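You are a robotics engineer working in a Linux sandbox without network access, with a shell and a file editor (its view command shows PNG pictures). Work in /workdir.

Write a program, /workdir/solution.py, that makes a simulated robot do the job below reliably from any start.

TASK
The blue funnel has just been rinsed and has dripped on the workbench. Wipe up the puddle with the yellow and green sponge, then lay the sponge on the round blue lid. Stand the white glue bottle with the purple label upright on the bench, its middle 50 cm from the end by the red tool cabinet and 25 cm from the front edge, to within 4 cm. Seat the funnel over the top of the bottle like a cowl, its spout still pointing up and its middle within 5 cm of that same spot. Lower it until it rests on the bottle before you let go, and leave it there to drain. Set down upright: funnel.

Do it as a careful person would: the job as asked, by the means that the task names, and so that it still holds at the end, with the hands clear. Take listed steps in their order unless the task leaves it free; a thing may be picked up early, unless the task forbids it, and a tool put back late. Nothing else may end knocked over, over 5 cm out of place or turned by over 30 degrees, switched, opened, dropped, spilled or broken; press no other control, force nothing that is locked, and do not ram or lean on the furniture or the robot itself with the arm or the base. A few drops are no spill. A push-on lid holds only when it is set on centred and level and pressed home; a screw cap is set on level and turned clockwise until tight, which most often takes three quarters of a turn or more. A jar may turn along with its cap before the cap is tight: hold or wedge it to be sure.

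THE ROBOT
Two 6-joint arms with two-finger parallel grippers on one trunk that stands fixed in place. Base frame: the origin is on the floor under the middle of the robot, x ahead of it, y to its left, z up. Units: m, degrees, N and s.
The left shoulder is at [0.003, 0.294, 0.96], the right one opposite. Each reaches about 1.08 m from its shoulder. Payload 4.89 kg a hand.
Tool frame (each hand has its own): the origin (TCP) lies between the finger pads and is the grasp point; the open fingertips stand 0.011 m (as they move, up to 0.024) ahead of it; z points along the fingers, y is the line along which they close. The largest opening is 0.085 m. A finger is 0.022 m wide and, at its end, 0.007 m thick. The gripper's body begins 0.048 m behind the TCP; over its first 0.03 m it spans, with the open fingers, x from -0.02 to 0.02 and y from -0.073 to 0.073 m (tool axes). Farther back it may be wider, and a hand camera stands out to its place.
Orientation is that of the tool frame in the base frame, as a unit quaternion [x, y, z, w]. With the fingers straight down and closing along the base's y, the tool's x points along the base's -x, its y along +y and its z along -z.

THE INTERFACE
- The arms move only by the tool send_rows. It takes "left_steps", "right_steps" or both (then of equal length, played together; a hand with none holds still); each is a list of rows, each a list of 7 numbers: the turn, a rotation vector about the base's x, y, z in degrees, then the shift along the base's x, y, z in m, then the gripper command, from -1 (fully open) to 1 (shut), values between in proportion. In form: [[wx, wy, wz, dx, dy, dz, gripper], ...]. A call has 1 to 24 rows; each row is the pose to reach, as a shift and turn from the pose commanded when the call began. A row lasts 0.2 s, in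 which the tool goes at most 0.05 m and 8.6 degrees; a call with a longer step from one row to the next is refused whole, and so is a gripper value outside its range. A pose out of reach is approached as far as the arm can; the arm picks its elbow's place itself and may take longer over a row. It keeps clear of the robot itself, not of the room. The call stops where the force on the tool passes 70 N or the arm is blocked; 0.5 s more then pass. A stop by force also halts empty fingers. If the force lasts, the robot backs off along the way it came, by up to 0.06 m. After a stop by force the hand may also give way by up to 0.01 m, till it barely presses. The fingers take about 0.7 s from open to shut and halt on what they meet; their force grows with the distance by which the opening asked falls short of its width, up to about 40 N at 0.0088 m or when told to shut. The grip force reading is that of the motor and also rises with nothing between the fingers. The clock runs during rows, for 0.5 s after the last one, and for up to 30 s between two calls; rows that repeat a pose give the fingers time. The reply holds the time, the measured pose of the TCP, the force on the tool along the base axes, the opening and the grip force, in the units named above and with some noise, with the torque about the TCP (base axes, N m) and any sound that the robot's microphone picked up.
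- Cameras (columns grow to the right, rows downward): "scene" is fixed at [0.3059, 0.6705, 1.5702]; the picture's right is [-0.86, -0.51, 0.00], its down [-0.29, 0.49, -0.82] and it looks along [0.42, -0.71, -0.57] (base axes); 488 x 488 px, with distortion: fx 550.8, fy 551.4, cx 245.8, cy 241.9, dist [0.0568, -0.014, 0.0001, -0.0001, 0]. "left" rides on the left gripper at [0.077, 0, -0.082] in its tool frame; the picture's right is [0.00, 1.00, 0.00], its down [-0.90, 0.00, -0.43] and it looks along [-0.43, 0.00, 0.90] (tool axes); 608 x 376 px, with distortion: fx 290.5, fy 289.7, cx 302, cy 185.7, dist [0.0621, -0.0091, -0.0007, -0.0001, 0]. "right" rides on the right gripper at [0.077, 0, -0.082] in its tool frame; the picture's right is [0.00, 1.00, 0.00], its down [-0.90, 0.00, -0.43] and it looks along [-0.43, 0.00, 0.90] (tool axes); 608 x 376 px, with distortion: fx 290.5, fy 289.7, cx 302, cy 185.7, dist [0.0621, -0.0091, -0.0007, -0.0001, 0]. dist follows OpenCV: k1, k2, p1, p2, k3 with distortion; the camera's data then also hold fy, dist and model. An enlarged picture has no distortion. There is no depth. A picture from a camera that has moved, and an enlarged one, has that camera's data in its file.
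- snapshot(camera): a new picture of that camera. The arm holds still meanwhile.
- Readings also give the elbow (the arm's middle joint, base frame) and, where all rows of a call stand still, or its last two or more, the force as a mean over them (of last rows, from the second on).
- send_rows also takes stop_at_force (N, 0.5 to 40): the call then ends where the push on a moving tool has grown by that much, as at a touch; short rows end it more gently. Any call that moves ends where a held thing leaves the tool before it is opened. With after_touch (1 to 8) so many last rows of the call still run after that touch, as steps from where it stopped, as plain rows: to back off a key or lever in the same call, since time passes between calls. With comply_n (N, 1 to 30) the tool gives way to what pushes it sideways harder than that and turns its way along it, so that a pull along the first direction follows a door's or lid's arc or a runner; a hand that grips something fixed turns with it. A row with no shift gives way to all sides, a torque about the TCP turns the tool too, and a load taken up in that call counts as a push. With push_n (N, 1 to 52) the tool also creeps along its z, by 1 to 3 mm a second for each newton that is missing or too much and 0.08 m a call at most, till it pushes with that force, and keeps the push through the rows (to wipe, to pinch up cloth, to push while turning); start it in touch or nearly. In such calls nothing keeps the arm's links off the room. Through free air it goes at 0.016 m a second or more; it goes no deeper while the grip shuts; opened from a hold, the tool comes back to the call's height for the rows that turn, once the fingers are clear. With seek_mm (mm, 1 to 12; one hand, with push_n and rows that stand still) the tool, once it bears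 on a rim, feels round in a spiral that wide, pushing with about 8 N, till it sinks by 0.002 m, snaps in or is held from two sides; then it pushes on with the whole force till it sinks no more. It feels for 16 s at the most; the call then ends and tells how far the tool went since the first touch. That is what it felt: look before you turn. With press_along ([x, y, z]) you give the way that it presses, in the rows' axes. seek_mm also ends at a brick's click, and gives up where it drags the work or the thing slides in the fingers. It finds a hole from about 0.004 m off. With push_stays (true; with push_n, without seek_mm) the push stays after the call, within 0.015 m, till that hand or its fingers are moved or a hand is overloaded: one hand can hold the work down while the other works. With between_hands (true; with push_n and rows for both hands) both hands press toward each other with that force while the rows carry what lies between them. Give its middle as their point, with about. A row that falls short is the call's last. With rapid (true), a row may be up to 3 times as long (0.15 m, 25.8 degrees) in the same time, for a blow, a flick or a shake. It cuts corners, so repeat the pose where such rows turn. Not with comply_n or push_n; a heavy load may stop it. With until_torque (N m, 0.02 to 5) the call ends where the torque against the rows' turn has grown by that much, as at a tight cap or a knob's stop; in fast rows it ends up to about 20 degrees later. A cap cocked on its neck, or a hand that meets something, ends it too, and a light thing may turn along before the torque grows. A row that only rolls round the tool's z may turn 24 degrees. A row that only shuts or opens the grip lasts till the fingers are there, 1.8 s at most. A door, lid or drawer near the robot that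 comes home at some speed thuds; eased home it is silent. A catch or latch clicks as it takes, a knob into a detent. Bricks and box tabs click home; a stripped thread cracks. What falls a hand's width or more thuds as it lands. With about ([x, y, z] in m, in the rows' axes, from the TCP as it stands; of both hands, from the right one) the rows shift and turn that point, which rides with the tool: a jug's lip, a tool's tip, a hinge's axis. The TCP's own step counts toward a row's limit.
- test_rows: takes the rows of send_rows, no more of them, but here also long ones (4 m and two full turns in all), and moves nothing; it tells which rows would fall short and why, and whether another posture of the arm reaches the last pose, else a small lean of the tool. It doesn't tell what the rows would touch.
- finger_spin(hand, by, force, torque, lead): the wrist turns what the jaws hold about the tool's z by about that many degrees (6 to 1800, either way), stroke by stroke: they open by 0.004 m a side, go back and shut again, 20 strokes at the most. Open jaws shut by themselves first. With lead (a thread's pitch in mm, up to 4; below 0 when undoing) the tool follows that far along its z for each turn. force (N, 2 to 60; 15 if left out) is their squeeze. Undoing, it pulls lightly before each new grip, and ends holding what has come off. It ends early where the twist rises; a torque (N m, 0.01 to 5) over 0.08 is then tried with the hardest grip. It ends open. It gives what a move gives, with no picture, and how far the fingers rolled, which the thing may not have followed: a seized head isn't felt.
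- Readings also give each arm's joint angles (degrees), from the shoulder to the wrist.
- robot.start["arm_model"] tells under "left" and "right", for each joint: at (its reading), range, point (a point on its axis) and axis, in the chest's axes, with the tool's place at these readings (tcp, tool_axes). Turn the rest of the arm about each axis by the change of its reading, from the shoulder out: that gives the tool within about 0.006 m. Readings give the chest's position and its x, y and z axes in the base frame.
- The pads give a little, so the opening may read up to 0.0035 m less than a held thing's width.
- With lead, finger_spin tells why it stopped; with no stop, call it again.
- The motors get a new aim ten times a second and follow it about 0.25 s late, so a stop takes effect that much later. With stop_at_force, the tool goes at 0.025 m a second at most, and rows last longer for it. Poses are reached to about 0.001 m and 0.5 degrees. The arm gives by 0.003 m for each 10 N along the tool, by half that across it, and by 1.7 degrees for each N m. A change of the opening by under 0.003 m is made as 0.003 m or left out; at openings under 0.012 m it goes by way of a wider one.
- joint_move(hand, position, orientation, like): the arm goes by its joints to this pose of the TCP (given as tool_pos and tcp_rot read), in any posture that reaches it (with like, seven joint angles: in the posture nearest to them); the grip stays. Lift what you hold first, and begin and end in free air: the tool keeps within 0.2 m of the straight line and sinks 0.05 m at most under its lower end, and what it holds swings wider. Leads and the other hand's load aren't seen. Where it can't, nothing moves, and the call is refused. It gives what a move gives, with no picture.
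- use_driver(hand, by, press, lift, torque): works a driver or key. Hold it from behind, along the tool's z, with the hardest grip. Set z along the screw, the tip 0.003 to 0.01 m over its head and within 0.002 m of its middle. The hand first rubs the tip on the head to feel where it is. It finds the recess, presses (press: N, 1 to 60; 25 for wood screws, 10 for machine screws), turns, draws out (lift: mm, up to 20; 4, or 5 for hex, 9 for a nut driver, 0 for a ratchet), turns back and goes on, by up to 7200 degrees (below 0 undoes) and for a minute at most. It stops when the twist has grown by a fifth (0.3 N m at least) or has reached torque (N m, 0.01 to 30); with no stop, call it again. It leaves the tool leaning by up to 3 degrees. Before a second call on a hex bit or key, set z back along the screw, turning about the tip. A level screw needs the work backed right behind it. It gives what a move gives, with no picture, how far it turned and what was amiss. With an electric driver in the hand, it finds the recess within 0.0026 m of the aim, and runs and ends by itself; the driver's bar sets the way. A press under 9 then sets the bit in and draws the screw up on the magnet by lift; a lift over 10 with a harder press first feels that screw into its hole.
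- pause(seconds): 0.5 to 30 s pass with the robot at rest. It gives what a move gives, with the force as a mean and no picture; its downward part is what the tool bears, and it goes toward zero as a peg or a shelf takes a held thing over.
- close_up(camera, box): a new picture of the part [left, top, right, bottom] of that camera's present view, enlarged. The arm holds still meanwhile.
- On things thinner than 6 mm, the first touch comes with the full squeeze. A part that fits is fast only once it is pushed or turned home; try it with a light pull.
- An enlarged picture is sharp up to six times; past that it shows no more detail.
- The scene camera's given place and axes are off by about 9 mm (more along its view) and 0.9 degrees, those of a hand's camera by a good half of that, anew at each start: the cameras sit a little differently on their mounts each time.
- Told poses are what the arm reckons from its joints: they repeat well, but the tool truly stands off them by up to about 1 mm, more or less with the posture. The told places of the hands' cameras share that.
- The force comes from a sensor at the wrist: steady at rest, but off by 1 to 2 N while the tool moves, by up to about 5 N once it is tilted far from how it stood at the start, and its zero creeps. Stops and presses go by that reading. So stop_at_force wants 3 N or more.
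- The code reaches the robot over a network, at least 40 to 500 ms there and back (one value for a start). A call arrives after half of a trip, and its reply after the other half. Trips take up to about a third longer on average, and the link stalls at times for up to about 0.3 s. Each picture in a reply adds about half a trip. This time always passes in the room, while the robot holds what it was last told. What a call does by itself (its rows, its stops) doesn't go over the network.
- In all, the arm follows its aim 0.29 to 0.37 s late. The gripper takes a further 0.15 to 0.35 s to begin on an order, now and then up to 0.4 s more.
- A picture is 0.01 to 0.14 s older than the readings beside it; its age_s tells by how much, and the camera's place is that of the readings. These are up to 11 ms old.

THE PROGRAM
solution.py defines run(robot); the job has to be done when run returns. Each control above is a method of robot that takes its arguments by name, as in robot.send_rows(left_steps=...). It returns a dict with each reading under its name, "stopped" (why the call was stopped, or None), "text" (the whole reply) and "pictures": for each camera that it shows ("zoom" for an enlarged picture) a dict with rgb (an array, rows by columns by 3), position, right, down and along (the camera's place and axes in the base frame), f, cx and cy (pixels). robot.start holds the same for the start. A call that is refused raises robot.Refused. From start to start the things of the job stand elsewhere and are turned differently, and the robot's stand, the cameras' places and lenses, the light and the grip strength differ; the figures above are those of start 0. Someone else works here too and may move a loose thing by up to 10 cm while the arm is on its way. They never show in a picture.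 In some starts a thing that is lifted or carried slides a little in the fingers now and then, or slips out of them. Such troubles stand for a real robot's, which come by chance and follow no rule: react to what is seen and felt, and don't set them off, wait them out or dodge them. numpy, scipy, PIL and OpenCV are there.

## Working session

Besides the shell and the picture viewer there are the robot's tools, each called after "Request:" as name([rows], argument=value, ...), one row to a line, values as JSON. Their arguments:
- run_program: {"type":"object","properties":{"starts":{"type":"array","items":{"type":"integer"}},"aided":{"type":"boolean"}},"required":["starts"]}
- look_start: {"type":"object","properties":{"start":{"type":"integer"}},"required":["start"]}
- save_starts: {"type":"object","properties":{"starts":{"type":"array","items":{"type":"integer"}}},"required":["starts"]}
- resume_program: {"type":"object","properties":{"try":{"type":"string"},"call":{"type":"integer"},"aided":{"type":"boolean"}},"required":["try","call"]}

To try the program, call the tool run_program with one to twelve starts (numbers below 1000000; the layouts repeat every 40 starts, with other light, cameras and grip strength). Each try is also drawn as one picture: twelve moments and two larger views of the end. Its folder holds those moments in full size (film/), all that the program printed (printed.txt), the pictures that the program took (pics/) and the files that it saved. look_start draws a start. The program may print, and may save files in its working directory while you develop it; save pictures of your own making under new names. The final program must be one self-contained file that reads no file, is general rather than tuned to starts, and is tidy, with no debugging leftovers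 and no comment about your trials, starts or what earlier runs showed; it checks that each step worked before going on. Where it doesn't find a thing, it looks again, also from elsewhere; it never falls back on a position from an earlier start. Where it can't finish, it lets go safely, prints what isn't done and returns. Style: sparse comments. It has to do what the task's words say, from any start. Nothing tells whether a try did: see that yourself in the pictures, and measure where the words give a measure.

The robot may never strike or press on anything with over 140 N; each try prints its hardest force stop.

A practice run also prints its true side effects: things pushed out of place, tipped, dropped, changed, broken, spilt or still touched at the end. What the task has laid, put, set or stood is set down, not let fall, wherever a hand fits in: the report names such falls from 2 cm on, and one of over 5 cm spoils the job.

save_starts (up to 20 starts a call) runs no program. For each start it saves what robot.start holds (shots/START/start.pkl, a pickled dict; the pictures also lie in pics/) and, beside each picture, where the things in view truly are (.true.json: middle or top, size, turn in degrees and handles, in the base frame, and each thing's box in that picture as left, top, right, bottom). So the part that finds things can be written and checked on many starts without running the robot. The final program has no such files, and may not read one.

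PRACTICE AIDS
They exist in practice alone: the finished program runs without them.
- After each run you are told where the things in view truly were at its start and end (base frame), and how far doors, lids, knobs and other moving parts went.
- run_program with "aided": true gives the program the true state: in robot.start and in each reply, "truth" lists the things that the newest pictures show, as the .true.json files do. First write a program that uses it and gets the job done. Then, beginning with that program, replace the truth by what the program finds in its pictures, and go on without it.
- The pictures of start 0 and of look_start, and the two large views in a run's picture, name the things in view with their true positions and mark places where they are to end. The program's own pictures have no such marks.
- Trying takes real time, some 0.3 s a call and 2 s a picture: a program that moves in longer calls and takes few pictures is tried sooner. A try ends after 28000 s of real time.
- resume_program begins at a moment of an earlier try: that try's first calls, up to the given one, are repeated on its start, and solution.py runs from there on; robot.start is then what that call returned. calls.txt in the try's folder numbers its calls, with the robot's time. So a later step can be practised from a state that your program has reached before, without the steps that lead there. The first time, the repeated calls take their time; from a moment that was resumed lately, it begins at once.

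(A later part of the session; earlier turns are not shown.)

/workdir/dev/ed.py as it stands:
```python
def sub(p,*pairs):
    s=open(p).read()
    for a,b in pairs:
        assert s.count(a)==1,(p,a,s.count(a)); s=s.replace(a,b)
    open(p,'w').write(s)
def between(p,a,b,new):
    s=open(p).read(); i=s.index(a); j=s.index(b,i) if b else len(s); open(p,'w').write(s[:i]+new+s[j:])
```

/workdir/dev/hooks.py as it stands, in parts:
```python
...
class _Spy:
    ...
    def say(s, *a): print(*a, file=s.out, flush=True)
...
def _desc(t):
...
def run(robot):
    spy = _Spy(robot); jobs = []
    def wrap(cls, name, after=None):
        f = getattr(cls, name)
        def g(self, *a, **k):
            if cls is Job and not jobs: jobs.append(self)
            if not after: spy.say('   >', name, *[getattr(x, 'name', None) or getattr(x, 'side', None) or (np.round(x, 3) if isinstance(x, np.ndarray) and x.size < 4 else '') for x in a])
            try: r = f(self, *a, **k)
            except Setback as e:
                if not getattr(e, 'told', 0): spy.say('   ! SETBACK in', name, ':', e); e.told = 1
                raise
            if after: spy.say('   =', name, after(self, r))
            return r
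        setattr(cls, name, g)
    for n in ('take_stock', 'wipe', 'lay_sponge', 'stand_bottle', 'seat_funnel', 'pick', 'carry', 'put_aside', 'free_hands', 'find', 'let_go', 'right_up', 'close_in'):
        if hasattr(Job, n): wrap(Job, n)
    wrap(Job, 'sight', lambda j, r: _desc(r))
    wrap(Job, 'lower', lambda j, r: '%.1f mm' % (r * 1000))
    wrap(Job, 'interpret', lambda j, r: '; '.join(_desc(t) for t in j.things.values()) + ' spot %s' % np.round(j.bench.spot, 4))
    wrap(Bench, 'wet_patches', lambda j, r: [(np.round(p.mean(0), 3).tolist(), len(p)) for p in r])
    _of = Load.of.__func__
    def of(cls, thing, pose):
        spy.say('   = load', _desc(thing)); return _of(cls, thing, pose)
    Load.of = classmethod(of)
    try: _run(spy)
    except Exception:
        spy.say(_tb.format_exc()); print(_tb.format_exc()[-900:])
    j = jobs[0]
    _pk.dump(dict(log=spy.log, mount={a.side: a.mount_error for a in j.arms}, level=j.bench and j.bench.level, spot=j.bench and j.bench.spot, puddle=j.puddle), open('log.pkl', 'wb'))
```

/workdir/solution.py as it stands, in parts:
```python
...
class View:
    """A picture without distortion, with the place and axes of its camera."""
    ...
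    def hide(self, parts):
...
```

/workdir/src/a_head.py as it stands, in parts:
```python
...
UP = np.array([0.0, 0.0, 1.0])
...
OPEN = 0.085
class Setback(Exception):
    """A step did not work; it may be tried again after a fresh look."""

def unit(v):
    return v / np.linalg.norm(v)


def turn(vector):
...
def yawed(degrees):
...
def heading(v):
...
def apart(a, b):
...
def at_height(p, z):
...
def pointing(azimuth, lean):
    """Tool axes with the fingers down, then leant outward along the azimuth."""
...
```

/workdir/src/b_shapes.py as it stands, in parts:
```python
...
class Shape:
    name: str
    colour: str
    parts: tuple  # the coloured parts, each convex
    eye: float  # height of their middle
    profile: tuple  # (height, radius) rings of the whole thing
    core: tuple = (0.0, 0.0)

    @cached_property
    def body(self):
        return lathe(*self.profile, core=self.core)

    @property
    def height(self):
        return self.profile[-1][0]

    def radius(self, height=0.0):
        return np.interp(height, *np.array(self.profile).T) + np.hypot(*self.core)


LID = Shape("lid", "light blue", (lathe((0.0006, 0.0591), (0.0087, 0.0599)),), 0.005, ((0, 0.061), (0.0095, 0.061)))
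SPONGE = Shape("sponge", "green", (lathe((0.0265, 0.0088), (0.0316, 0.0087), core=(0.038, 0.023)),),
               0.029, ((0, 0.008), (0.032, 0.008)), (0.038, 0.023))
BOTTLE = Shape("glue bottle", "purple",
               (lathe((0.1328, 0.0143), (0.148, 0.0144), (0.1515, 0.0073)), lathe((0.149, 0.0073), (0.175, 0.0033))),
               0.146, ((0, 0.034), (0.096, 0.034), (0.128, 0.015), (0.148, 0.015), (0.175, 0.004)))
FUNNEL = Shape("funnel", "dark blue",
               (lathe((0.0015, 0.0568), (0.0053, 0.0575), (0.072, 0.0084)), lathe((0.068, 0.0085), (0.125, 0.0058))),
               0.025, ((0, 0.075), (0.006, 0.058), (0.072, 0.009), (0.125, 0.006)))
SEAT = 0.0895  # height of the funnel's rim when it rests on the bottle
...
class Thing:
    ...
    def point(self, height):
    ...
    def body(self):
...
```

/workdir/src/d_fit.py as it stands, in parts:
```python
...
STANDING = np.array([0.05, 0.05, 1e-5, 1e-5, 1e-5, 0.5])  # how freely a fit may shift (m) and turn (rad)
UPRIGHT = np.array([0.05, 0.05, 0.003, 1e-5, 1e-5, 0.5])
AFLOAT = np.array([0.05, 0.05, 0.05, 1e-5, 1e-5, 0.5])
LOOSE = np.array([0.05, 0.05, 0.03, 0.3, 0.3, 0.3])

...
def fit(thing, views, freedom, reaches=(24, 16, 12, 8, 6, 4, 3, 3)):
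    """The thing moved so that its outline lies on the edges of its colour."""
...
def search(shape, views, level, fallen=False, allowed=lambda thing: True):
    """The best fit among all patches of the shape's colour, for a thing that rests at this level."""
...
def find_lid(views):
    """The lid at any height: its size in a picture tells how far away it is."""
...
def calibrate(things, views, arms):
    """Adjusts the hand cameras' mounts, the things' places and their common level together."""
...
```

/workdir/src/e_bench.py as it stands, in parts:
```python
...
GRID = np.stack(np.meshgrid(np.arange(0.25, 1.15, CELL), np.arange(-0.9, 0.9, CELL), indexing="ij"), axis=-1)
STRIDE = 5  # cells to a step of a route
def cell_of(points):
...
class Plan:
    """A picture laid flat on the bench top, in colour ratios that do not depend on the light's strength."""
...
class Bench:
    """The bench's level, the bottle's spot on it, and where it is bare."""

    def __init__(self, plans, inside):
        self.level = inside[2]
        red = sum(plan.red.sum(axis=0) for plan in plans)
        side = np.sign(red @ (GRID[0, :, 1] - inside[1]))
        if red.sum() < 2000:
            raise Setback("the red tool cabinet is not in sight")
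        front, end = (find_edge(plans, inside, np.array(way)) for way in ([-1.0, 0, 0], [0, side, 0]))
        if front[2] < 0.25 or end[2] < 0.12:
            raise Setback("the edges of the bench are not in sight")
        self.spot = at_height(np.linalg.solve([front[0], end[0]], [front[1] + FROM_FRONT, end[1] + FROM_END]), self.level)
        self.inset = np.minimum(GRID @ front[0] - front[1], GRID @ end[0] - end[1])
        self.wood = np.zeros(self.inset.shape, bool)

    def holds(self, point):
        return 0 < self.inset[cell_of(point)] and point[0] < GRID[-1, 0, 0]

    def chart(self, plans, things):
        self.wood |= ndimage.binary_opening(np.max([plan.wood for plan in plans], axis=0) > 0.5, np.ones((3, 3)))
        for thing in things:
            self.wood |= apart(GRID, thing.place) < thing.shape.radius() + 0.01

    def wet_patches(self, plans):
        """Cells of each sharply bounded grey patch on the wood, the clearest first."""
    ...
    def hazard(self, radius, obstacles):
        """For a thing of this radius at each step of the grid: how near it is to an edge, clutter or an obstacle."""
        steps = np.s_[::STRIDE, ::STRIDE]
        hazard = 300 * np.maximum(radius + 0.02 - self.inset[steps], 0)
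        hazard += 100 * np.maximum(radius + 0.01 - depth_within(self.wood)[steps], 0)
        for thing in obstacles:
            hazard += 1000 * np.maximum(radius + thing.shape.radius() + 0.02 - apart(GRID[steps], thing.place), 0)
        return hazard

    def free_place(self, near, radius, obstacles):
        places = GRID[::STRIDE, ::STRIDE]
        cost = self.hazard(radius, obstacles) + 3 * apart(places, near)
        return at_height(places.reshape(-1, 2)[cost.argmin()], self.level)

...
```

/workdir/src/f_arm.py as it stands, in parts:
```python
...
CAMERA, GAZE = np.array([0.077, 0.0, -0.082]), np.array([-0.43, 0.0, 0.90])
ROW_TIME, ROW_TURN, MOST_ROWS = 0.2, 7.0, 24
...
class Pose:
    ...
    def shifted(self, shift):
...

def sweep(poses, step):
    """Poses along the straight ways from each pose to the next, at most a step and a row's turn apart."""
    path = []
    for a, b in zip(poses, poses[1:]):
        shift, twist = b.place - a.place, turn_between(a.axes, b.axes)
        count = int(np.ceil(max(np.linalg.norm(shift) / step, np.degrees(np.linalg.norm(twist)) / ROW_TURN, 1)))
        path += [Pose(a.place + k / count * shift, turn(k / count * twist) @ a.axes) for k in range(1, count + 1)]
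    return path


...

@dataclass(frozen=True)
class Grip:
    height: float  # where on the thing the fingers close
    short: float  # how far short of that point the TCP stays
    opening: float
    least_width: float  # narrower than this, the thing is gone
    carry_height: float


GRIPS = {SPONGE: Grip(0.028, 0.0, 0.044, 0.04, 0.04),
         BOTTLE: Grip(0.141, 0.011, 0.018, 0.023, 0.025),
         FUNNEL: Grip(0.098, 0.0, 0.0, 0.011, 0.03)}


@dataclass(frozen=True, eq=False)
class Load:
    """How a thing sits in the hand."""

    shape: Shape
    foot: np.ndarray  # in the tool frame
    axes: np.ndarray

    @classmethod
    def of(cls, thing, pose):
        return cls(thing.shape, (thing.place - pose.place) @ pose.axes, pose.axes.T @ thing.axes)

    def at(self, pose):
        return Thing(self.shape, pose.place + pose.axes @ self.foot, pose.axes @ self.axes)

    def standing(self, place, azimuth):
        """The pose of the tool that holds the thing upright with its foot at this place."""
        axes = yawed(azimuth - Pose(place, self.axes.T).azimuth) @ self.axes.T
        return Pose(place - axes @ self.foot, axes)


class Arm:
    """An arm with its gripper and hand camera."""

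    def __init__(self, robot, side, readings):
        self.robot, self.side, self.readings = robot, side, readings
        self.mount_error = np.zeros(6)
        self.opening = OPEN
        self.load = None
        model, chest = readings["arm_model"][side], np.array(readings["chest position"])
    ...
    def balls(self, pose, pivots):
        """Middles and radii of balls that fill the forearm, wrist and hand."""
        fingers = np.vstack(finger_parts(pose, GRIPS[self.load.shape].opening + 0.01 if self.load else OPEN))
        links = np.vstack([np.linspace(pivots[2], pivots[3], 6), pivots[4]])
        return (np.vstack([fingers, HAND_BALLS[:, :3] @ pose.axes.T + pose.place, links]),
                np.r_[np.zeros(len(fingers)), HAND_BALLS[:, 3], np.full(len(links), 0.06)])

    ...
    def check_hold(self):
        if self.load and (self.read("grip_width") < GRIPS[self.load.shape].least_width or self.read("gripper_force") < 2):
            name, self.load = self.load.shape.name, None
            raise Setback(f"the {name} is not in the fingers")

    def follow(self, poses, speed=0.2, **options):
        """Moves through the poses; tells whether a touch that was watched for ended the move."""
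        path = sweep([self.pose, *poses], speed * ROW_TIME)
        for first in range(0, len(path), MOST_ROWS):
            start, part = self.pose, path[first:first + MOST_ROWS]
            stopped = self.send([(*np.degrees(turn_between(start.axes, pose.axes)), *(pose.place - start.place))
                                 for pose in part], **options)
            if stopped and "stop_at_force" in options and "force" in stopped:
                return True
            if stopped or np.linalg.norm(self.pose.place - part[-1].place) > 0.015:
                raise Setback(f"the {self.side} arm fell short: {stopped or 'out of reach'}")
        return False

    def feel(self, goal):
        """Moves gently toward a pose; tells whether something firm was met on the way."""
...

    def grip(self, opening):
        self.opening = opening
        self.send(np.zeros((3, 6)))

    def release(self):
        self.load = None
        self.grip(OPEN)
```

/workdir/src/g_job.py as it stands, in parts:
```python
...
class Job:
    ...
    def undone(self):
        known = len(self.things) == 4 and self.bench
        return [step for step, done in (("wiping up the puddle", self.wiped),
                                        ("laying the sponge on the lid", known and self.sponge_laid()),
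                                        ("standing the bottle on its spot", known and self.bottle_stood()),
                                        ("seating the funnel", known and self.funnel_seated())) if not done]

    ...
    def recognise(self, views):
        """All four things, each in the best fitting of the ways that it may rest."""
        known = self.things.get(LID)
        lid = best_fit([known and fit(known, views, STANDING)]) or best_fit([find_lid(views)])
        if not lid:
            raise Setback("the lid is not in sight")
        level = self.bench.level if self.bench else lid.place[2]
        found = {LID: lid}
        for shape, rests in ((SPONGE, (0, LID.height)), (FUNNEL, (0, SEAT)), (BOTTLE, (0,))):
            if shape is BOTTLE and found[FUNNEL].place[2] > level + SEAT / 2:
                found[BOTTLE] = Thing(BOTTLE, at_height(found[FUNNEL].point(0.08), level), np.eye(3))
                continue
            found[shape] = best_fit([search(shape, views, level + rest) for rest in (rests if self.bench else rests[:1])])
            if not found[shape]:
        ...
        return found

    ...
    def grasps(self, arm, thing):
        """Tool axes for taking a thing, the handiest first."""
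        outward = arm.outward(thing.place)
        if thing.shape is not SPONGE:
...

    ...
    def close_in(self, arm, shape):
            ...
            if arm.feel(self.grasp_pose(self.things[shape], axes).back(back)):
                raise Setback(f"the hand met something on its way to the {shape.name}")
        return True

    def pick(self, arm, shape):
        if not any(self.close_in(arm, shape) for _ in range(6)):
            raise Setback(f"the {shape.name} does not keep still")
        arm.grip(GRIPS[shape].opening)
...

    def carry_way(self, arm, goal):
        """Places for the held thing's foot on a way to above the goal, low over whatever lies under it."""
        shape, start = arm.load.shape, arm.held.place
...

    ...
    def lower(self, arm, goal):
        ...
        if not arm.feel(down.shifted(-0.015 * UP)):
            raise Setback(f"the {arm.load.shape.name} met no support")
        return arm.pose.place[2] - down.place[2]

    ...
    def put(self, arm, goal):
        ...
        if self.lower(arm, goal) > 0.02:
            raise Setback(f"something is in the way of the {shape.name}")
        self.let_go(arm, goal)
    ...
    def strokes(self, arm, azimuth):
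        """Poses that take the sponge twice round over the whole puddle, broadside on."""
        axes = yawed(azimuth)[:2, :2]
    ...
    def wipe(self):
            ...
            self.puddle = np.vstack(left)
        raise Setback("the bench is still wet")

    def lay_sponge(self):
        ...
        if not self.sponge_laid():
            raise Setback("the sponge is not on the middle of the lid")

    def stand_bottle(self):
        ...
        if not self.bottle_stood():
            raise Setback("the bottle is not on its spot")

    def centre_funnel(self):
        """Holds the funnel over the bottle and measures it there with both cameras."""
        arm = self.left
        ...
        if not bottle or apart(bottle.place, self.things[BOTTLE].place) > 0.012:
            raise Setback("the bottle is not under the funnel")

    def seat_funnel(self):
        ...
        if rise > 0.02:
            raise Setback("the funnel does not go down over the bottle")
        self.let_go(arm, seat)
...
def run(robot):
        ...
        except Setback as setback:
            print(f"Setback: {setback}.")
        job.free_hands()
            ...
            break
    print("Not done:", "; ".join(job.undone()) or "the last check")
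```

```bash
cd /workdir && python - <<'E'
exec(open('dev/ed.py').read())
between('src/f_arm.py','@dataclass(frozen=True)\nclass Grip:','class Arm:','''@dataclass(frozen=True)
class Grip:
    height: float  # where on the thing the fingers close
    short: float  # how far short of that point the TCP stays
    opening: float
    least_width: float  # narrower than this, the thing is gone
    carry_height: float

    @staticmethod
    def of(thing):
        return (FALLEN_GRIPS if thing.fallen else GRIPS)[thing.shape]


GRIPS = {SPONGE: Grip(0.028, 0.0, 0.044, 0.04, 0.04),
         BOTTLE: Grip(0.141, 0.011, 0.018, 0.023, 0.025),
         FUNNEL: Grip(0.098, 0.0, 0.0, 0.011, 0.03)}
FALLEN_GRIPS = {BOTTLE: Grip(0.07, 0.008, 0.034, 0.037, 0.025),
                FUNNEL: Grip(0.092, 0.011, 0.0, 0.011, 0.03)}


def grasp_pose(thing, axes):
    grip = Grip.of(thing)
    return Pose(thing.point(grip.height), axes).back(grip.short)


@dataclass(frozen=True, eq=False)
class Load:
    """How a thing sits in the hand."""

    shape: Shape
    grip: Grip
    foot: np.ndarray  # in the tool frame
    axes: np.ndarray

    @classmethod
    def gripped(cls, thing, pose):
        """Closing fingers draw the thing to their middle and square it to their pads."""
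        grip, across = Grip.of(thing), np.array([0.0, 1.0, 0.0])
        up = unit(thing.axes[:, 2] @ pose.axes * (1 - across))
        pinched = (thing.point(grip.height) - pose.place) @ pose.axes * (1 - across)
        return cls(thing.shape, grip, pinched - grip.height * up, np.c_[np.cross(across, up), across, up])

    def seen(self, thing, pose):
        return replace(self, foot=(thing.place - pose.place) @ pose.axes, axes=pose.axes.T @ thing.axes)

    def at(self, pose):
        return Thing(self.shape, pose.place + pose.axes @ self.foot, pose.axes @ self.axes)

    def standing(self, place, azimuth):
        """The pose of the tool that holds the thing upright with its foot at this place."""
        axes = yawed(azimuth - Pose(place, self.axes.T).azimuth) @ self.axes.T
        return Pose(place - axes @ self.foot, axes)


''')
sub('src/f_arm.py',('GRIPS[self.load.shape].opening + 0.01 if self.load else OPEN','self.read("grip_width") if self.load else OPEN'),
 ('< GRIPS[self.load.shape].least_width','< self.load.grip.least_width'),('def grip(self, opening):','def set_opening(self, opening):'),('self.grip(OPEN)','self.set_opening(OPEN)'))
sub('src/b_shapes.py',('''    @property
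    def parts(self):''','''    @property
    def fallen(self):
        return self.tilt > 45

    @property
    def parts(self):'''))
sub('src/d_fit.py',('LOOSE = np','SLIDING = np.array([1e-5, 1e-5, 0.03, 1e-5, 1e-5, 1e-5])\nLOOSE = np'))
E
cat > src/g_scene.py <<'E'
# ---------------------------------------------------------------- seeing and moving in the scene

LOOKS = (((0.50, 0.40, 1.15), -40, 10), ((0.62, 0.22, 1.15), 40, -10), ((0.50, 0.25, 1.10), 0, 35),
         ((0.72, 0.25, 1.14), 0, -20))  # place, azimuth and lean of the left tool; mirrored for the right
MORE_LOOKS = (((0.60, 0.05, 1.20), 0, 10), ((0.68, 0.50, 1.18), -10, 0), ((0.42, 0.15, 1.15), -20, 15))
PARKED = ((0.45, 0.38, 1.18), 0, 10)
TRAVEL_HEIGHT = 0.28
FAIR_MATCH, GOOD_MATCH = 0.35, 0.6


def stance(arm, place, azimuth, lean):
    side = np.sign(arm.pivots[0, 1])
    return Pose(np.multiply(place, (1, side, 1)), pointing(side * azimuth, lean))


def best_fit(things):
    return max((thing for thing in things if thing and thing.match > FAIR_MATCH), key=lambda thing: thing.match, default=None)


def roomiest(options, room, enough=0.02):
    """The first option that leaves enough room, or else the one that leaves the most."""
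    best, most = None, 0.002
    for option in options:
        found = room(option)
        if found > enough:
            return option
        if found > most:
            best, most = option, found
    if best is None:
        raise NoWay("there is no clear way within reach")
    return best


def shifted_much(a, b):
    yaw_matters = a.shape is SPONGE or a.fallen
    turned = yaw_matters and abs(np.cross(a.axes[:, 1], b.axes[:, 1])[2]) > 0.1
    return turned or apart(a.point(a.shape.eye), b.point(b.shape.eye)) > 0.008


class Things(dict):
    def __missing__(self, shape):
        raise Setback(f"the {shape.name} is not in sight")


class Scene:
    """What is known of the bench and the things on it, and how the arms get about among them."""

    def __init__(self, robot):
        readings = dict(robot.start)
        self.left, self.right = self.arms = [Arm(robot, side, readings) for side in ("left", "right")]
        self.first_views = [View(readings["pictures"][arm.side], arm) for arm in self.arms]
        self.things = Things()
        self.bench = self.puddle = None

    def others(self, *shapes):
        return [thing for shape, thing in self.things.items() if shape not in shapes]

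    def room(self, arm, poses, *ignored, load=None):
        other = self.left if arm is self.right else self.right
        return arm.room(poses, [other, *self.others(*ignored)], self.bench.level, load)

    def above(self, arm, pose):
        rise = max(self.bench.level + TRAVEL_HEIGHT - pose.place[2], 0)
        return pose.shifted(rise * yawed(arm.outward(pose.place)) @ np.array([-0.5, 0, 1]))

    def travel(self, arm, goal):
        if apart(arm.pose.place, goal.place) < 0.15 and self.room(arm, [arm.pose, goal]) > 0.03:
            arm.follow([goal])
        else:
            arm.follow([self.above(arm, arm.pose), self.above(arm, goal), goal])

    def park(self, arm):
        parked = stance(arm, *PARKED)
        if apart(arm.pose.place, parked.place) > 0.01:
            self.travel(arm, parked)

    def look_round(self, looks):
        views = []
        for arm in (self.right, self.left):
            for look in looks:
                arm.follow([stance(arm, *look)])
                views.append(arm.look())
            arm.follow([stance(arm, *PARKED)])
        return views

    def look_at(self, arm, target, azimuth, leans=(10, 20, 0, 30, 45)):
        def viewpoint(lean):
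            axes = pointing(azimuth, lean)
            place = target - axes @ (0.38 * GAZE + CAMERA)
            return Pose(at_height(place, max(place[2], self.bench.level + TRAVEL_HEIGHT)), axes)

        self.travel(arm, roomiest(map(viewpoint, leans), lambda pose: self.room(arm, [pose])))
        return arm.look()

    def first_reading(self, views):
        """Finds the things as they stand at the outset, and with them the cameras' mounts and the bench."""
        lid = best_fit([find_lid(views)])
        if not lid:
            raise Setback("the lid is not in sight")
        found = [lid] + [best_fit([search(shape, views, lid.place[2])]) for shape in (SPONGE, BOTTLE, FUNNEL)]
        found = calibrate([thing for thing in found if thing], views, self.arms)
        self.things = Things({thing.shape: thing for thing in found})
        plans = [Plan(view, found[0].place, found) for view in views]
        bench = Bench(plans, found[0].place, found)
        patches = [patch for patch in bench.wet_patches(plans) if len(patch) > 150]
        if not patches:
            raise Setback("the puddle is not in sight")
        self.bench, self.puddle = bench, patches[0]

    def locate(self, shape, views):
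        """A thing in the best fitting of the ways that it may rest."""
        level, last = self.bench.level, self.things.get(shape)
        fits = [last and fit(last, views, STANDING)]
        fits += [search(shape, views, level + rest) for rest in {SPONGE: (0, LID.height), FUNNEL: (0, SEAT)}.get(shape, (0,))]
        if shape in FALLEN_GRIPS and not any(thing and thing.match > GOOD_MATCH for thing in fits):
            fallen = search(shape, views, level, fallen=True, allowed=lambda thing: self.bench.holds(thing.place))
            fits.append(fallen and fit(fallen, views, AFLOAT))
        best = max(filter(None, fits), key=lambda thing: thing.match, default=None)
        if best and shape is FUNNEL:
            best = fit(best, views, LOOSE)
        return best_fit([best])

    def new_reading(self, views):
        found = {shape: self.locate(shape, views) for shape in (LID, SPONGE, FUNNEL)}
        funnel = found[FUNNEL]
        if funnel and not funnel.fallen and funnel.place[2] > self.bench.level + SEAT / 2:
            found[BOTTLE] = Thing(BOTTLE, at_height(funnel.point(0.08), self.bench.level), np.eye(3))
        else:
            found[BOTTLE] = self.locate(BOTTLE, views)
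        self.things = Things({shape: thing for shape, thing in found.items() if thing})

    def take_stock(self):
        """Looks over the whole bench, and again from elsewhere if something is missing."""
        read = self.new_reading if self.bench else self.first_reading
        views, self.first_views = self.first_views + self.look_round(LOOKS), []
        with suppress(Setback):
            read(views)
            if len(self.things) == 4:
                return
        read(views + self.look_round(MORE_LOOKS))

    def sight(self, shape, views):
        """The thing as it is now, looked for about the place where it was last seen; None if it is not there."""
        last = self.things[shape]
        seen = fit(last, views, STANDING)
        if last.fallen or seen.match > GOOD_MATCH and not shifted_much(seen, last):
            return best_fit([seen])
        return best_fit([seen, search(shape, views, last.place[2], allowed=lambda thing: apart(thing.place, last.place) < 0.2)])

    def find(self, arm, shape):
        """Looks at a thing, from other sides too if need be."""
        target = self.things[shape].point(shape.eye)
        for swerve in (0, 30, -30):
            seen = self.sight(shape, [self.look_at(arm, target, arm.outward(target) + swerve)])
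            if seen:
                self.things[shape] = seen
                return seen
        raise Setback(f"the {shape.name} is not where it was")


E
cat > src/h_handling.py <<'E'
# ---------------------------------------------------------------- handling things

STAND_OFF = 0.10
SWERVES = (0, 15, -15, 30, -30, 45, -45, 60, -60, 80, -80)
# Grasps of a fallen thing, as the tool's azimuth from the way that it points and the tool's lean.
RIGHTING = ((0, -45), (0, -35), (0, -55))
FETCHING = {BOTTLE: ((0, 0), (0, 15), (180, 0), (0, 30)), FUNNEL: ((180, 0), (180, 15), (0, -30))}


def upright_grasps(arm, thing):
    """Tool axes for taking a thing, the handiest first."""
    outward = arm.outward(thing.place)
    if thing.shape is not SPONGE:
        return [pointing(outward + swerve, lean) for lean in (45, 30, 15) for swerve in SWERVES]
    along = (heading(thing.axes[:, 0]) - outward + 90) % 180 - 90
    return [yawed(outward) @ turn([0, -np.radians(lean), 0]) @ pointing(azimuth, 0)
            for lean in (0, 8, 16) for azimuth in (along, along - np.copysign(180, along))]


def fallen_grasp(thing, azimuth, lean):
    return pointing(heading(thing.axes[:, 2]) + azimuth, lean)


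class Handling(Scene):
    """Picking up, carrying and setting down, each checked by sight or touch."""

    def approach_room(self, arm, thing, axes):
        pose = grasp_pose(thing, axes)
        return self.room(arm, [self.above(arm, pose.back(STAND_OFF)), pose.back(STAND_OFF), pose], thing.shape)

    def close_in(self, arm, shape, grasps):
        """Brings the open fingers round a thing, look by look; tells whether it was where it was expected."""
        thing = self.things[shape]
        axes = roomiest(grasps(arm, thing), lambda axes: self.approach_room(arm, thing, axes))
        self.travel(arm, grasp_pose(thing, axes).back(STAND_OFF))
        views = []
        for back in (STAND_OFF / 2, 0, 0):
            views.append(arm.look())
            seen = self.sight(shape, views[-1:])
            if not seen or shifted_much(seen, thing):
                arm.follow([grasp_pose(thing, axes).back(STAND_OFF)], 0.1)
                self.things[shape] = seen or self.find(arm, shape)
                return False
            thing = self.things[shape] = fit(seen, views, UPRIGHT if len(views) > 1 else STANDING, (6, 4, 3))
            if arm.feel(grasp_pose(thing, axes).back(back)):
                raise Setback(f"the hand met something on its way to the {shape.name}")
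        return True

    def pick(self, arm, shape, grasps=upright_grasps):
        if not any(self.close_in(arm, shape, grasps) for _ in range(6)):
            raise Setback(f"the {shape.name} does not keep still")
        load = Load.gripped(self.things[shape], arm.pose)
        arm.set_opening(load.grip.opening)
        arm.load = load
        arm.check_hold()

    def measure_load(self, arm, *more_views):
        """Looks how the held thing sits now, for it may have slid in the fingers; tells whether it was made out."""
        views, held = [arm.look(), *more_views], arm.held
        freedom = LOOSE if held.shape is FUNNEL else SLIDING
        seen = best_fit(fit(replace(held, place=held.place - slide * UP), views, freedom) for slide in (0, 0.015, 0.03, 0.045))
        if seen:
            arm.load = arm.load.seen(seen, arm.pose)
        return seen is not None

    def carry_way(self, arm, goal):
        """Places for the held thing's foot on a way to above the goal, low over whatever lies under it."""
        shape, low = arm.load.shape, arm.load.grip.carry_height
        obstacles = self.others(shape)
        route = self.bench.route(arm.held.place, goal, shape.radius(), [t for t in obstacles if apart(t.place, goal) > 0.03])
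        heights = np.full(len(route), self.bench.level + low)
        for thing in obstacles:
            near = apart(route, thing.place) < shape.radius() + thing.shape.radius(low - 0.01) + 0.015
            if thing.fallen:
                near = cdist(route, thing.body[:, :2]).min(axis=1) < shape.radius() + 0.025
            heights[near] = np.maximum(heights[near], thing.body[:, 2].max() + 0.025)
        places = [at_height(point, z) for i, z in enumerate(np.maximum(heights[:-1], heights[1:])) for point in route[i:i + 2]]
        return np.array(places[:1] + [b for a, b in zip(places, places[1:]) if (a != b).any()])

    def carry(self, arm, goal, azimuths=None):
        """Takes the held thing to above the goal, with the hand so turned that it can set it down and draw back."""
        shape, now, places = arm.load.shape, arm.pose.azimuth, self.carry_way(arm, goal)
        gone = np.r_[0, np.cumsum(apart(places[1:], places[:-1]))]
        under = [thing.shape for thing in self.others() if apart(thing.place, goal) < 0.03]

        def way(azimuth):
            turns = now + ((azimuth - now + 180) % 360 - 180) * gone / max(gone[-1], 0.02)
            return [arm.load.standing(*station) for station in (*zip(places, turns), (places[-1], azimuth))]

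        def room(azimuth):
            down = arm.load.standing(goal, azimuth)
            return min(self.room(arm, way(azimuth), shape, load=arm.load),
                       self.room(arm, [down, down.back(STAND_OFF)], shape, *under))

        azimuth = roomiest(azimuths or [arm.outward(goal) + swerve for swerve in SWERVES], room, 0.012)
        high = np.flatnonzero(places[:, 2] > self.bench.level + 0.1)
        if len(high):
            arm.follow(way(azimuth)[:high[0] + 1], 0.06, rising=0.15)
            self.measure_load(arm)
            arm.follow(way(azimuth)[high[0]:], 0.12)
        else:
            arm.follow(way(azimuth), 0.06)

    def lower(self, arm, height):
        """Lowers the held thing till it rests; tells how far its foot then is above this height."""
        if not arm.feel(arm.pose.shifted((height - 0.015 - arm.held.place[2]) * UP)):
            raise Setback(f"the {arm.load.shape.name} met no support")
        return arm.held.place[2] - height

    def let_go(self, arm, height):
        held = arm.held
        arm.follow([arm.pose.shifted(-0.0007 * UP)])
        arm.release()
        self.things[held.shape] = replace(held, place=at_height(held.place, height))
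        arm.follow([arm.pose.back(STAND_OFF)], 0.1)

    def put(self, arm, goal):
        shape = arm.load.shape
        self.carry(arm, goal)
        if self.lower(arm, goal[2]) > 0.01:
            self.measure_load(arm)
            if arm.held.place[2] > goal[2] + 0.012:
                raise Setback(f"something is in the way of the {shape.name}")
        self.let_go(arm, goal[2])
        self.things[shape] = self.sight(shape, [arm.look()]) or self.find(arm, shape)

    def free_place(self, shape, near, radius):
        """A place near a point that is bare, within easy reach and not needed for the job."""
        needed = ([] if shape is BOTTLE else [self.bench.spot]) + ([] if self.puddle is None else [self.puddle.mean(axis=0)])
        obstacles = self.others(shape) + [Thing(LID, place, np.eye(3)) for place in needed]
        owner = self.right if shape is SPONGE else self.left
        return self.bench.free_place(near, radius, obstacles, owner.pivots[0])

    def put_aside(self, arm):
        self.put(arm, self.free_place(arm.load.shape, arm.held.place, arm.load.shape.radius()))

    def righting_ways(self, arm, load, pose):
        raised = Pose(at_height(pose.place, self.bench.level + 0.14), pose.axes)
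        for swerve in SWERVES:
            axes = load.standing(pose.place, arm.outward(pose.place) + swerve).axes
            yield [pose, raised, Pose(raised.place, axes), Pose(raised.place - 0.04 * UP, axes)]

    def righting_room(self, arm, thing, axes):
        pose, room = grasp_pose(thing, axes), self.approach_room(arm, thing, axes)
        load = Load.gripped(thing, pose)
        return room if room < 0 else min(room, max(self.room(arm, way, thing.shape, load=load)
                                                   for way in self.righting_ways(arm, load, pose)))

    def pick_fallen(self, shape, grasps, room):
        thing = self.things[shape]
        arm, grasp = roomiest([(arm, grasp) for grasp in grasps for arm in self.arms],
                              lambda option: room(option[0], thing, fallen_grasp(thing, *option[1])))
        self.pick(arm, shape, lambda _, seen: [fallen_grasp(seen, *grasp)])
        return arm

    def bring_nearer(self, shape):
        """Lays a fallen thing down again nearer by, pointing across the arm."""
        arm = self.pick_fallen(shape, FETCHING[shape], self.approach_room)
        start, height = arm.pose, self.things[shape].place[2]
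        place = at_height(self.free_place(shape, start.place - [0.15, 0, 0], 0.09), start.place[2])
        ways = ([start.shifted(rise * UP), Pose(place + rise * UP, yawed(angle) @ start.axes)]
                for rise in (0.05, 0.17) for angle in (90, -90, 60, -60))
        arm.follow(roomiest(ways, lambda way: self.room(arm, way, shape, load=arm.load)), 0.06)
        self.lower(arm, height)
        self.let_go(arm, height)
        self.find(arm, shape)
        self.park(arm)

    def stand_up(self, shape):
        if shape not in self.things or not self.things[shape].fallen:
            return
        try:
            arm = self.pick_fallen(shape, RIGHTING, self.righting_room)
        except NoWay:
            self.bring_nearer(shape)
            arm = self.pick_fallen(shape, RIGHTING, self.righting_room)
        ways = self.righting_ways(arm, arm.load, arm.pose)
        arm.follow(roomiest(ways, lambda way: self.room(arm, way, shape, load=arm.load))[1:3], 0.08)
        self.put_aside(arm)
        self.park(arm)

    def free_hands(self):
        """Sets down whatever is held and takes both hands clear."""
        for arm in sorted(self.arms, key=lambda arm: arm.load is not None):
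            for _ in range(2):
                with suppress(Setback):
                    if arm.load and not arm.held.fallen:
                        self.put_aside(arm)
            with suppress(Setback):
                if arm.load:
                    self.lower(arm, self.bench.level)
            with suppress(Setback):
                if arm.opening < OPEN:
                    arm.release()
                if self.bench:
                    if arm.pose.place[2] < self.bench.level + TRAVEL_HEIGHT - 0.01:
                        arm.follow([arm.pose.back(0.04)], 0.1)
                    self.park(arm)


E
git rm -q --cached src/g_job.py 2>/dev/null; mv src/g_job.py dev/old_job.py
cat > src/i_job.py <<'E'
# ---------------------------------------------------------------- the job

ATTEMPTS = 12


class Job(Handling):
    def __init__(self, robot):
        super().__init__(robot)
        self.lowered = False  # whether the funnel was lowered onto the bottle, not dropped there

    def wiped(self):
        return self.bench is not None and self.puddle is None

    def sponge_laid(self):
        sponge, lid = self.things.get(SPONGE), self.things.get(LID)
        return sponge and lid and apart(sponge.place, lid.place) < 0.02

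    def bottle_stood(self):
        bottle = self.things.get(BOTTLE)
        return self.bench and bottle and bottle.tilt < 10 and apart(bottle.place, self.bench.spot) < 0.025

    def funnel_seated(self):
        funnel = self.things.get(FUNNEL)
        return (self.lowered and funnel and -0.01 < funnel.place[2] - self.bench.level - SEAT < 0.02
                and funnel.tilt < 12 and apart(funnel.point(0.06), self.bench.spot) < 0.035)

    def undone(self):
        checks = {"wiping up the puddle": self.wiped, "laying the sponge on the lid": self.sponge_laid,
                  "standing the bottle on its spot": self.bottle_stood, "seating the funnel": self.funnel_seated}
        return [step for step, done in checks.items() if not done()]

    def move_funnel_from(self, place, distance):
        if FUNNEL in self.things and apart(self.things[FUNNEL].place, place) < distance:
            self.stand_up(FUNNEL)
        if FUNNEL in self.things and apart(self.things[FUNNEL].place, place) < distance:
            self.lowered = False
            self.pick(self.left, FUNNEL)
            self.put_aside(self.left)
            self.park(self.left)

    def strokes(self, arm, azimuth):
        """Poses that take the sponge twice round over the whole puddle, broadside on."""
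        axes = yawed(azimuth)[:2, :2]
        low, high = (extreme(self.puddle @ axes, axis=0) for extreme in (np.min, np.max))
        span = max(high[0] - low[0] - 0.06, 0.02)
        lanes = (low[0] + high[0]) / 2 + np.linspace(-span / 2, span / 2, 2 + 2 * int(span / 0.07))
        ends = (low[1] - 0.008, high[1] + 0.008)
        corners = [axes @ (lane, end) for i, lane in enumerate(lanes) for end in ends[::(-1) ** i]]
        return [arm.load.standing(at_height(corner, self.bench.level), azimuth) for corner in corners * 2]

    def wipe(self):
        arm, middle = self.right, at_height(self.puddle.mean(axis=0), self.bench.level)
        self.move_funnel_from(middle, 0.12)
        self.pick(arm, SPONGE)
        for _ in range(4):
            azimuth = roomiest([arm.outward(middle) + swerve for swerve in SWERVES],
                               lambda azimuth: self.room(arm, self.strokes(arm, azimuth), SPONGE, load=arm.load))
            strokes = self.strokes(arm, azimuth)
            self.carry(arm, arm.load.at(strokes[0]).place, [azimuth])
            rise = self.lower(arm, self.bench.level)
            arm.follow([pose.shifted(rise * UP) for pose in strokes], 0.06, push_n=6, press_along=[0, 0, -1])
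            self.carry(arm, self.things[LID].point(LID.height))
            views = [self.look_at(self.left, middle, self.left.outward(middle) + swerve) for swerve in (-25, 5, 35)]
            plans = [Plan(view, middle, [arm.held, *self.others(SPONGE)]) for view in views]
            wet = [patch for patch in self.bench.wet_patches(plans) if apart(patch, middle).min() < 0.08]
            self.puddle = np.vstack(wet) if wet else None
            self.things[LID] = self.sight(LID, views) or self.things[LID]
            self.park(self.left)
            if not wet:
                return
        raise Setback("the bench is still wet")

    def lay_sponge(self):
        if not self.right.load:
            self.pick(self.right, SPONGE)
        self.put(self.right, self.things[LID].point(LID.height))
        self.park(self.right)
        if not self.sponge_laid():
            raise Setback("the sponge is not on the middle of the lid")

    def stand_bottle(self):
        self.move_funnel_from(self.things[BOTTLE].place, 0.05)
        self.stand_up(BOTTLE)
        self.move_funnel_from(self.bench.spot, 0.115)
        self.pick(self.left, BOTTLE)
        self.put(self.left, self.bench.spot)
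        if not self.bottle_stood():
            raise Setback("the bottle is not on its spot")

    def centre_funnel(self):
        """Holds the funnel over the bottle and measures it there with both cameras."""
        self.carry(self.left, self.things[BOTTLE].point(SEAT))
        side_view = self.right.look()
        self.measure_load(self.left, side_view)
        side_view.hide(self.left.held.parts)
        bottle = self.sight(BOTTLE, [side_view])
        if not bottle or apart(bottle.place, self.things[BOTTLE].place) > 0.012:
            raise Setback("the bottle is not under the funnel")

    def seat_funnel(self):
        self.lowered = False
        self.stand_up(FUNNEL)
        arm, target = self.left, self.things[BOTTLE].point(0.17)
        azimuth = arm.outward(target)
        views = [self.look_at(arm, target, azimuth, (45, 35, 25))]
        self.park(arm)
        views.append(self.look_at(self.right, target, azimuth + 90, (45, 35, 25)))
        if apart(self.things[FUNNEL].place, target) > 0.05:
            self.things[BOTTLE] = fit(self.sight(BOTTLE, views) or self.things[BOTTLE], views, UPRIGHT, (6, 4, 3))
            if self.things[BOTTLE].match < FAIR_MATCH or not self.bottle_stood():
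                raise Setback("the bottle is not on its spot")
        self.pick(arm, FUNNEL)
        rise = np.inf
        # Off centre, the bottle's nozzle catches on the mouth of the spout: then try a little to each side.
        for nudge in [np.zeros(3)] + [yawed(azimuth + way) @ [0.004, 0, 0] for way in (0, 180, 60, 240, 120, 300)]:
            if rise > 0.02:
                self.centre_funnel()
            seat = self.things[BOTTLE].point(SEAT) + nudge
            over = arm.load.standing(seat + 0.03 * UP, arm.pose.azimuth)
            top = max(arm.pose.place[2], over.place[2])
            arm.follow([Pose(at_height(pose.place, top), pose.axes) for pose in (arm.pose, over)] + [over], 0.05)
            rise = self.lower(arm, seat[2])
            if rise < 0.007:
                break
        if rise > 0.02:
            raise Setback("the funnel does not go down over the bottle")
        self.let_go(arm, seat[2])
        self.lowered = True

    def work(self):
        if not self.wiped():
            self.wipe()
        if self.right.load or not self.sponge_laid():
            self.lay_sponge()
        if not self.bottle_stood():
            self.stand_bottle()
        if not self.funnel_seated():
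            self.seat_funnel()


def run(robot):
    job = Job(robot)
    setbacks = []
    for attempt in range(ATTEMPTS, -1, -1):
        try:
            job.take_stock()
            if not job.undone():
                print("Done: the puddle is wiped up, the sponge is on the lid and the funnel sits on the bottle.")
                return
            if attempt:
                job.work()
        except Setback as setback:
            print(f"Setback: {setback}.")
            setbacks.append(str(setback))
        job.free_hands()
        if len(setbacks) > 1 and setbacks[-1] == setbacks[-2] and "not in sight" in setbacks[-1]:
            break
    print("Not done:", "; ".join(job.undone()) or "the last check")
E
python - <<'E'
exec(open('/workdir/dev/ed.py').read())
sub('src/a_head.py',('''def unit(v):''','''class NoWay(Setback):
    """No move was found that is both clear and within reach."""


def unit(v):'''))
sub('src/e_bench.py',('def __init__(self, plans, inside):','def __init__(self, plans, inside, things):'),
('''        self.wood = np.zeros(self.inset.shape, bool)

    def holds(self, point):
        return 0 < self.inset[cell_of(point)] and point[0] < GRID[-1, 0, 0]

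    def chart(self, plans, things):
        self.wood |= ndimage.binary_opening(np.max([plan.wood for plan in plans], axis=0) > 0.5, np.ones((3, 3)))
        for thing in things:
            self.wood |= apart(GRID, thing.place) < thing.shape.radius() + 0.01
''','''        self.wood = ndimage.binary_opening(np.max([plan.wood for plan in plans], axis=0) > 0.5, np.ones((3, 3)))
        for thing in things:
            self.wood |= apart(GRID, thing.place) < thing.shape.radius() + 0.01

    def holds(self, point):
        return -0.03 < self.inset[cell_of(point)] and point[0] < GRID[-1, 0, 0]
'''),
('''            hazard += 1000 * np.maximum(radius + thing.shape.radius() + 0.02 - apart(GRID[steps], thing.place), 0)
''','''            axis = [thing.point(height) for height in np.linspace(0, thing.shape.height, 5 if thing.fallen else 1)]
            distance = np.min([apart(GRID[steps], point) for point in axis], axis=0)
            hazard += 1000 * np.maximum(radius + thing.shape.radius() + 0.02 - distance, 0)
'''),
('''    def free_place(self, near, radius, obstacles):
        places = GRID[::STRIDE, ::STRIDE]
        cost = self.hazard(radius, obstacles) + 3 * apart(places, near)
''','''    def free_place(self, near, radius, obstacles, shoulder):
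        places = GRID[::STRIDE, ::STRIDE]
        cost = self.hazard(radius, obstacles) + 3 * apart(places, near) + 30 * np.maximum(apart(places, shoulder) - 0.85, 0)
'''))
sub('src/f_arm.py',('''def sweep(poses, step):
    """Poses along the straight ways from each pose to the next, at most a step and a row's turn apart."""''','''def sweep(poses, step, step_up=0.0):
    """Poses along the straight ways from each pose to the next, at most a step and a row's turn apart."""'''),
('''        count = int(np.ceil(max(np.linalg.norm(shift) / step, np.degrees(np.linalg.norm(twist)) / ROW_TURN, 1)))''',
'''        length = np.linalg.norm(shift / [step, step, max(step, step_up) if shift[2] > 0 else step])
        count = int(np.ceil(max(length, np.degrees(np.linalg.norm(twist)) / ROW_TURN, 1)))'''),
('def follow(self, poses, speed=0.2, **options):','def follow(self, poses, speed=0.2, rising=0.0, **options):'),
('sweep([self.pose, *poses], speed * ROW_TIME)','sweep([self.pose, *poses], speed * ROW_TIME, rising * ROW_TIME)'))
sub('dev/hooks.py',("if cls is Job and not jobs","if isinstance(self, Job) and not jobs"),
("'right_up', 'close_in'","'stand_up', 'bring_nearer', 'close_in'"),
("    wrap(Job, 'interpret', lambda j, r: '; '.join(_desc(t) for t in j.things.values()) + ' spot %s' % np.round(j.bench.spot, 4))",
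 "    for n in ('first_reading', 'new_reading'): wrap(Job, n, lambda j, r: '; '.join(_desc(t) for t in j.things.values()) + ' spot %s' % np.round(j.bench.spot, 4))\n    wrap(Job, 'measure_load', lambda j, r: '%s %s' % (r, [_desc(a.held) for a in j.arms if a.load]))"),
("""    _of = Load.of.__func__
    def of(cls, thing, pose):
        spy.say('   = load', _desc(thing)); return _of(cls, thing, pose)
    Load.of = classmethod(of)
""","    if 'MISCHIEF' in globals(): MISCHIEF(spy)\n"))
E
cat > dev/build.py <<'E'
import sys,glob
s=''.join(open(f).read() for f in sorted(glob.glob('/workdir/src/*.py')))
if 'dev' in sys.argv: s+=open('/workdir/dev/hooks.py').read()
for a in sys.argv[2:]: s+=open('/workdir/dev/'+a).read()
open('/workdir/solution.py','w').write(s)
compile(s,'solution.py','exec'); print(len(s.split('\n')),'lines')
E
cat > dev/events.py <<'E'
import sys,glob,re,pickle,numpy as np
for d in [d for p in sys.argv[1:] for d in sorted(glob.glob(f'/workdir/runs/{p}_start*'),key=lambda s:int(s.split('start')[1]))]:
    L=open(d+'/trace.txt').read().split('\n'); ev=[]; prev=None; low=[]; ms=[]
    for i,l in enumerate(L):
        if '! SETBACK' in l: ev.append('L%d:%s'%(i+1,l.split(':',1)[1].strip()))
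        if '> close_in' in l and '> pick' not in L[i-1]: ev.append('L%d:re-aim %s'%(i+1,l.split()[3]))
        if '> find' in l or '> bring' in l or '> put_aside' in l: ev.append('L%d:%s'%(i+1,l.split()[1]))
        if '= lower' in l: low.append(l.split()[2])
        if '= sight' in l: ms.append(float(l.split()[-1]) if 'None' not in l else 0)
        if '= wet' in l and l.count('([')!=(0 if prev else 1): ev.append('L%d:%s'%(i+1,l[17:120]))
        if '= wet' in l: prev=1
        if 'thud' in l or 'Traceback' in l: ev.append('L%d:%s'%(i+1,'thud' if 'thud' in l else 'CRASH'))
    print(d.split('/')[-1],'lower',' '.join(low),'| least match %.2f'%min(ms or [0]),'|','; '.join(ev))
E
python dev/events.py 008 009; python dev/build.py dev
```

```text
008_start0 lower 2.4 1.8 -1.2 -1.1 | least match 0.63 | 
008_start1 lower 2.1 1.4 0.1 0.3 | least match 0.62 | L20:[([0.62, -0.195], 1125), ([1.139, -0.144], 117), ([0.968, -0.097], 121)]
008_start2 lower 2.2 1.8 -0.1 -0.3 | least match 0.62 | L20:[([0.67, -0.095], 1143), ([1.018, 0.033], 110)]
009_start4 lower -0.3 -0.0 12.2 -0.6 | least match 0.60 | L20:[([0.62, -0.195], 1106), ([0.966, -0.092], 23), ([1.138, -0.142], 40)]
009_start8 lower 2.4 2.7 -0.2 | least match 0.63 | L87:the glue bottle is not in the fingers
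009_start11 lower 0.8 1.8 24.0 24.2 23.9 23.8 -0.6 0.1 | least match 0.61 | L86:the glue bottle is not in the fingers; L133:something is in the way of the glue bottle; L135:put_aside; L141:something is in the way of the glue bottle; L142:put_aside; L148:something is in the way of the glue bottle; L224:the funnel is not in the fingers
009_start12 lower 0.2 -0.6 0.1 -0.8 | least match 0.62 | L86:the glue bottle is not in the fingers; L150:re-aim funnel
009_start13 lower -0.2 0.5 -0.6 -1.0 | least match 0.62 | L20:[([0.619, -0.146], 1099), ([0.969, -0.05], 28)]
009_start16 lower 0.5 2.2 0.6 -0.3 | least match 0.63 | 
009_start17 lower 0.3 -0.4 0.3 -0.4 | least match 0.00 | L126:the bottle is not under the funnel; L129:put_aside; L163:the glue bottle is not in sight; L178:the glue bottle is not in sight; L199:the glue bottle is not in sight; L214:the glue bottle is not in sight
1347 lines
```

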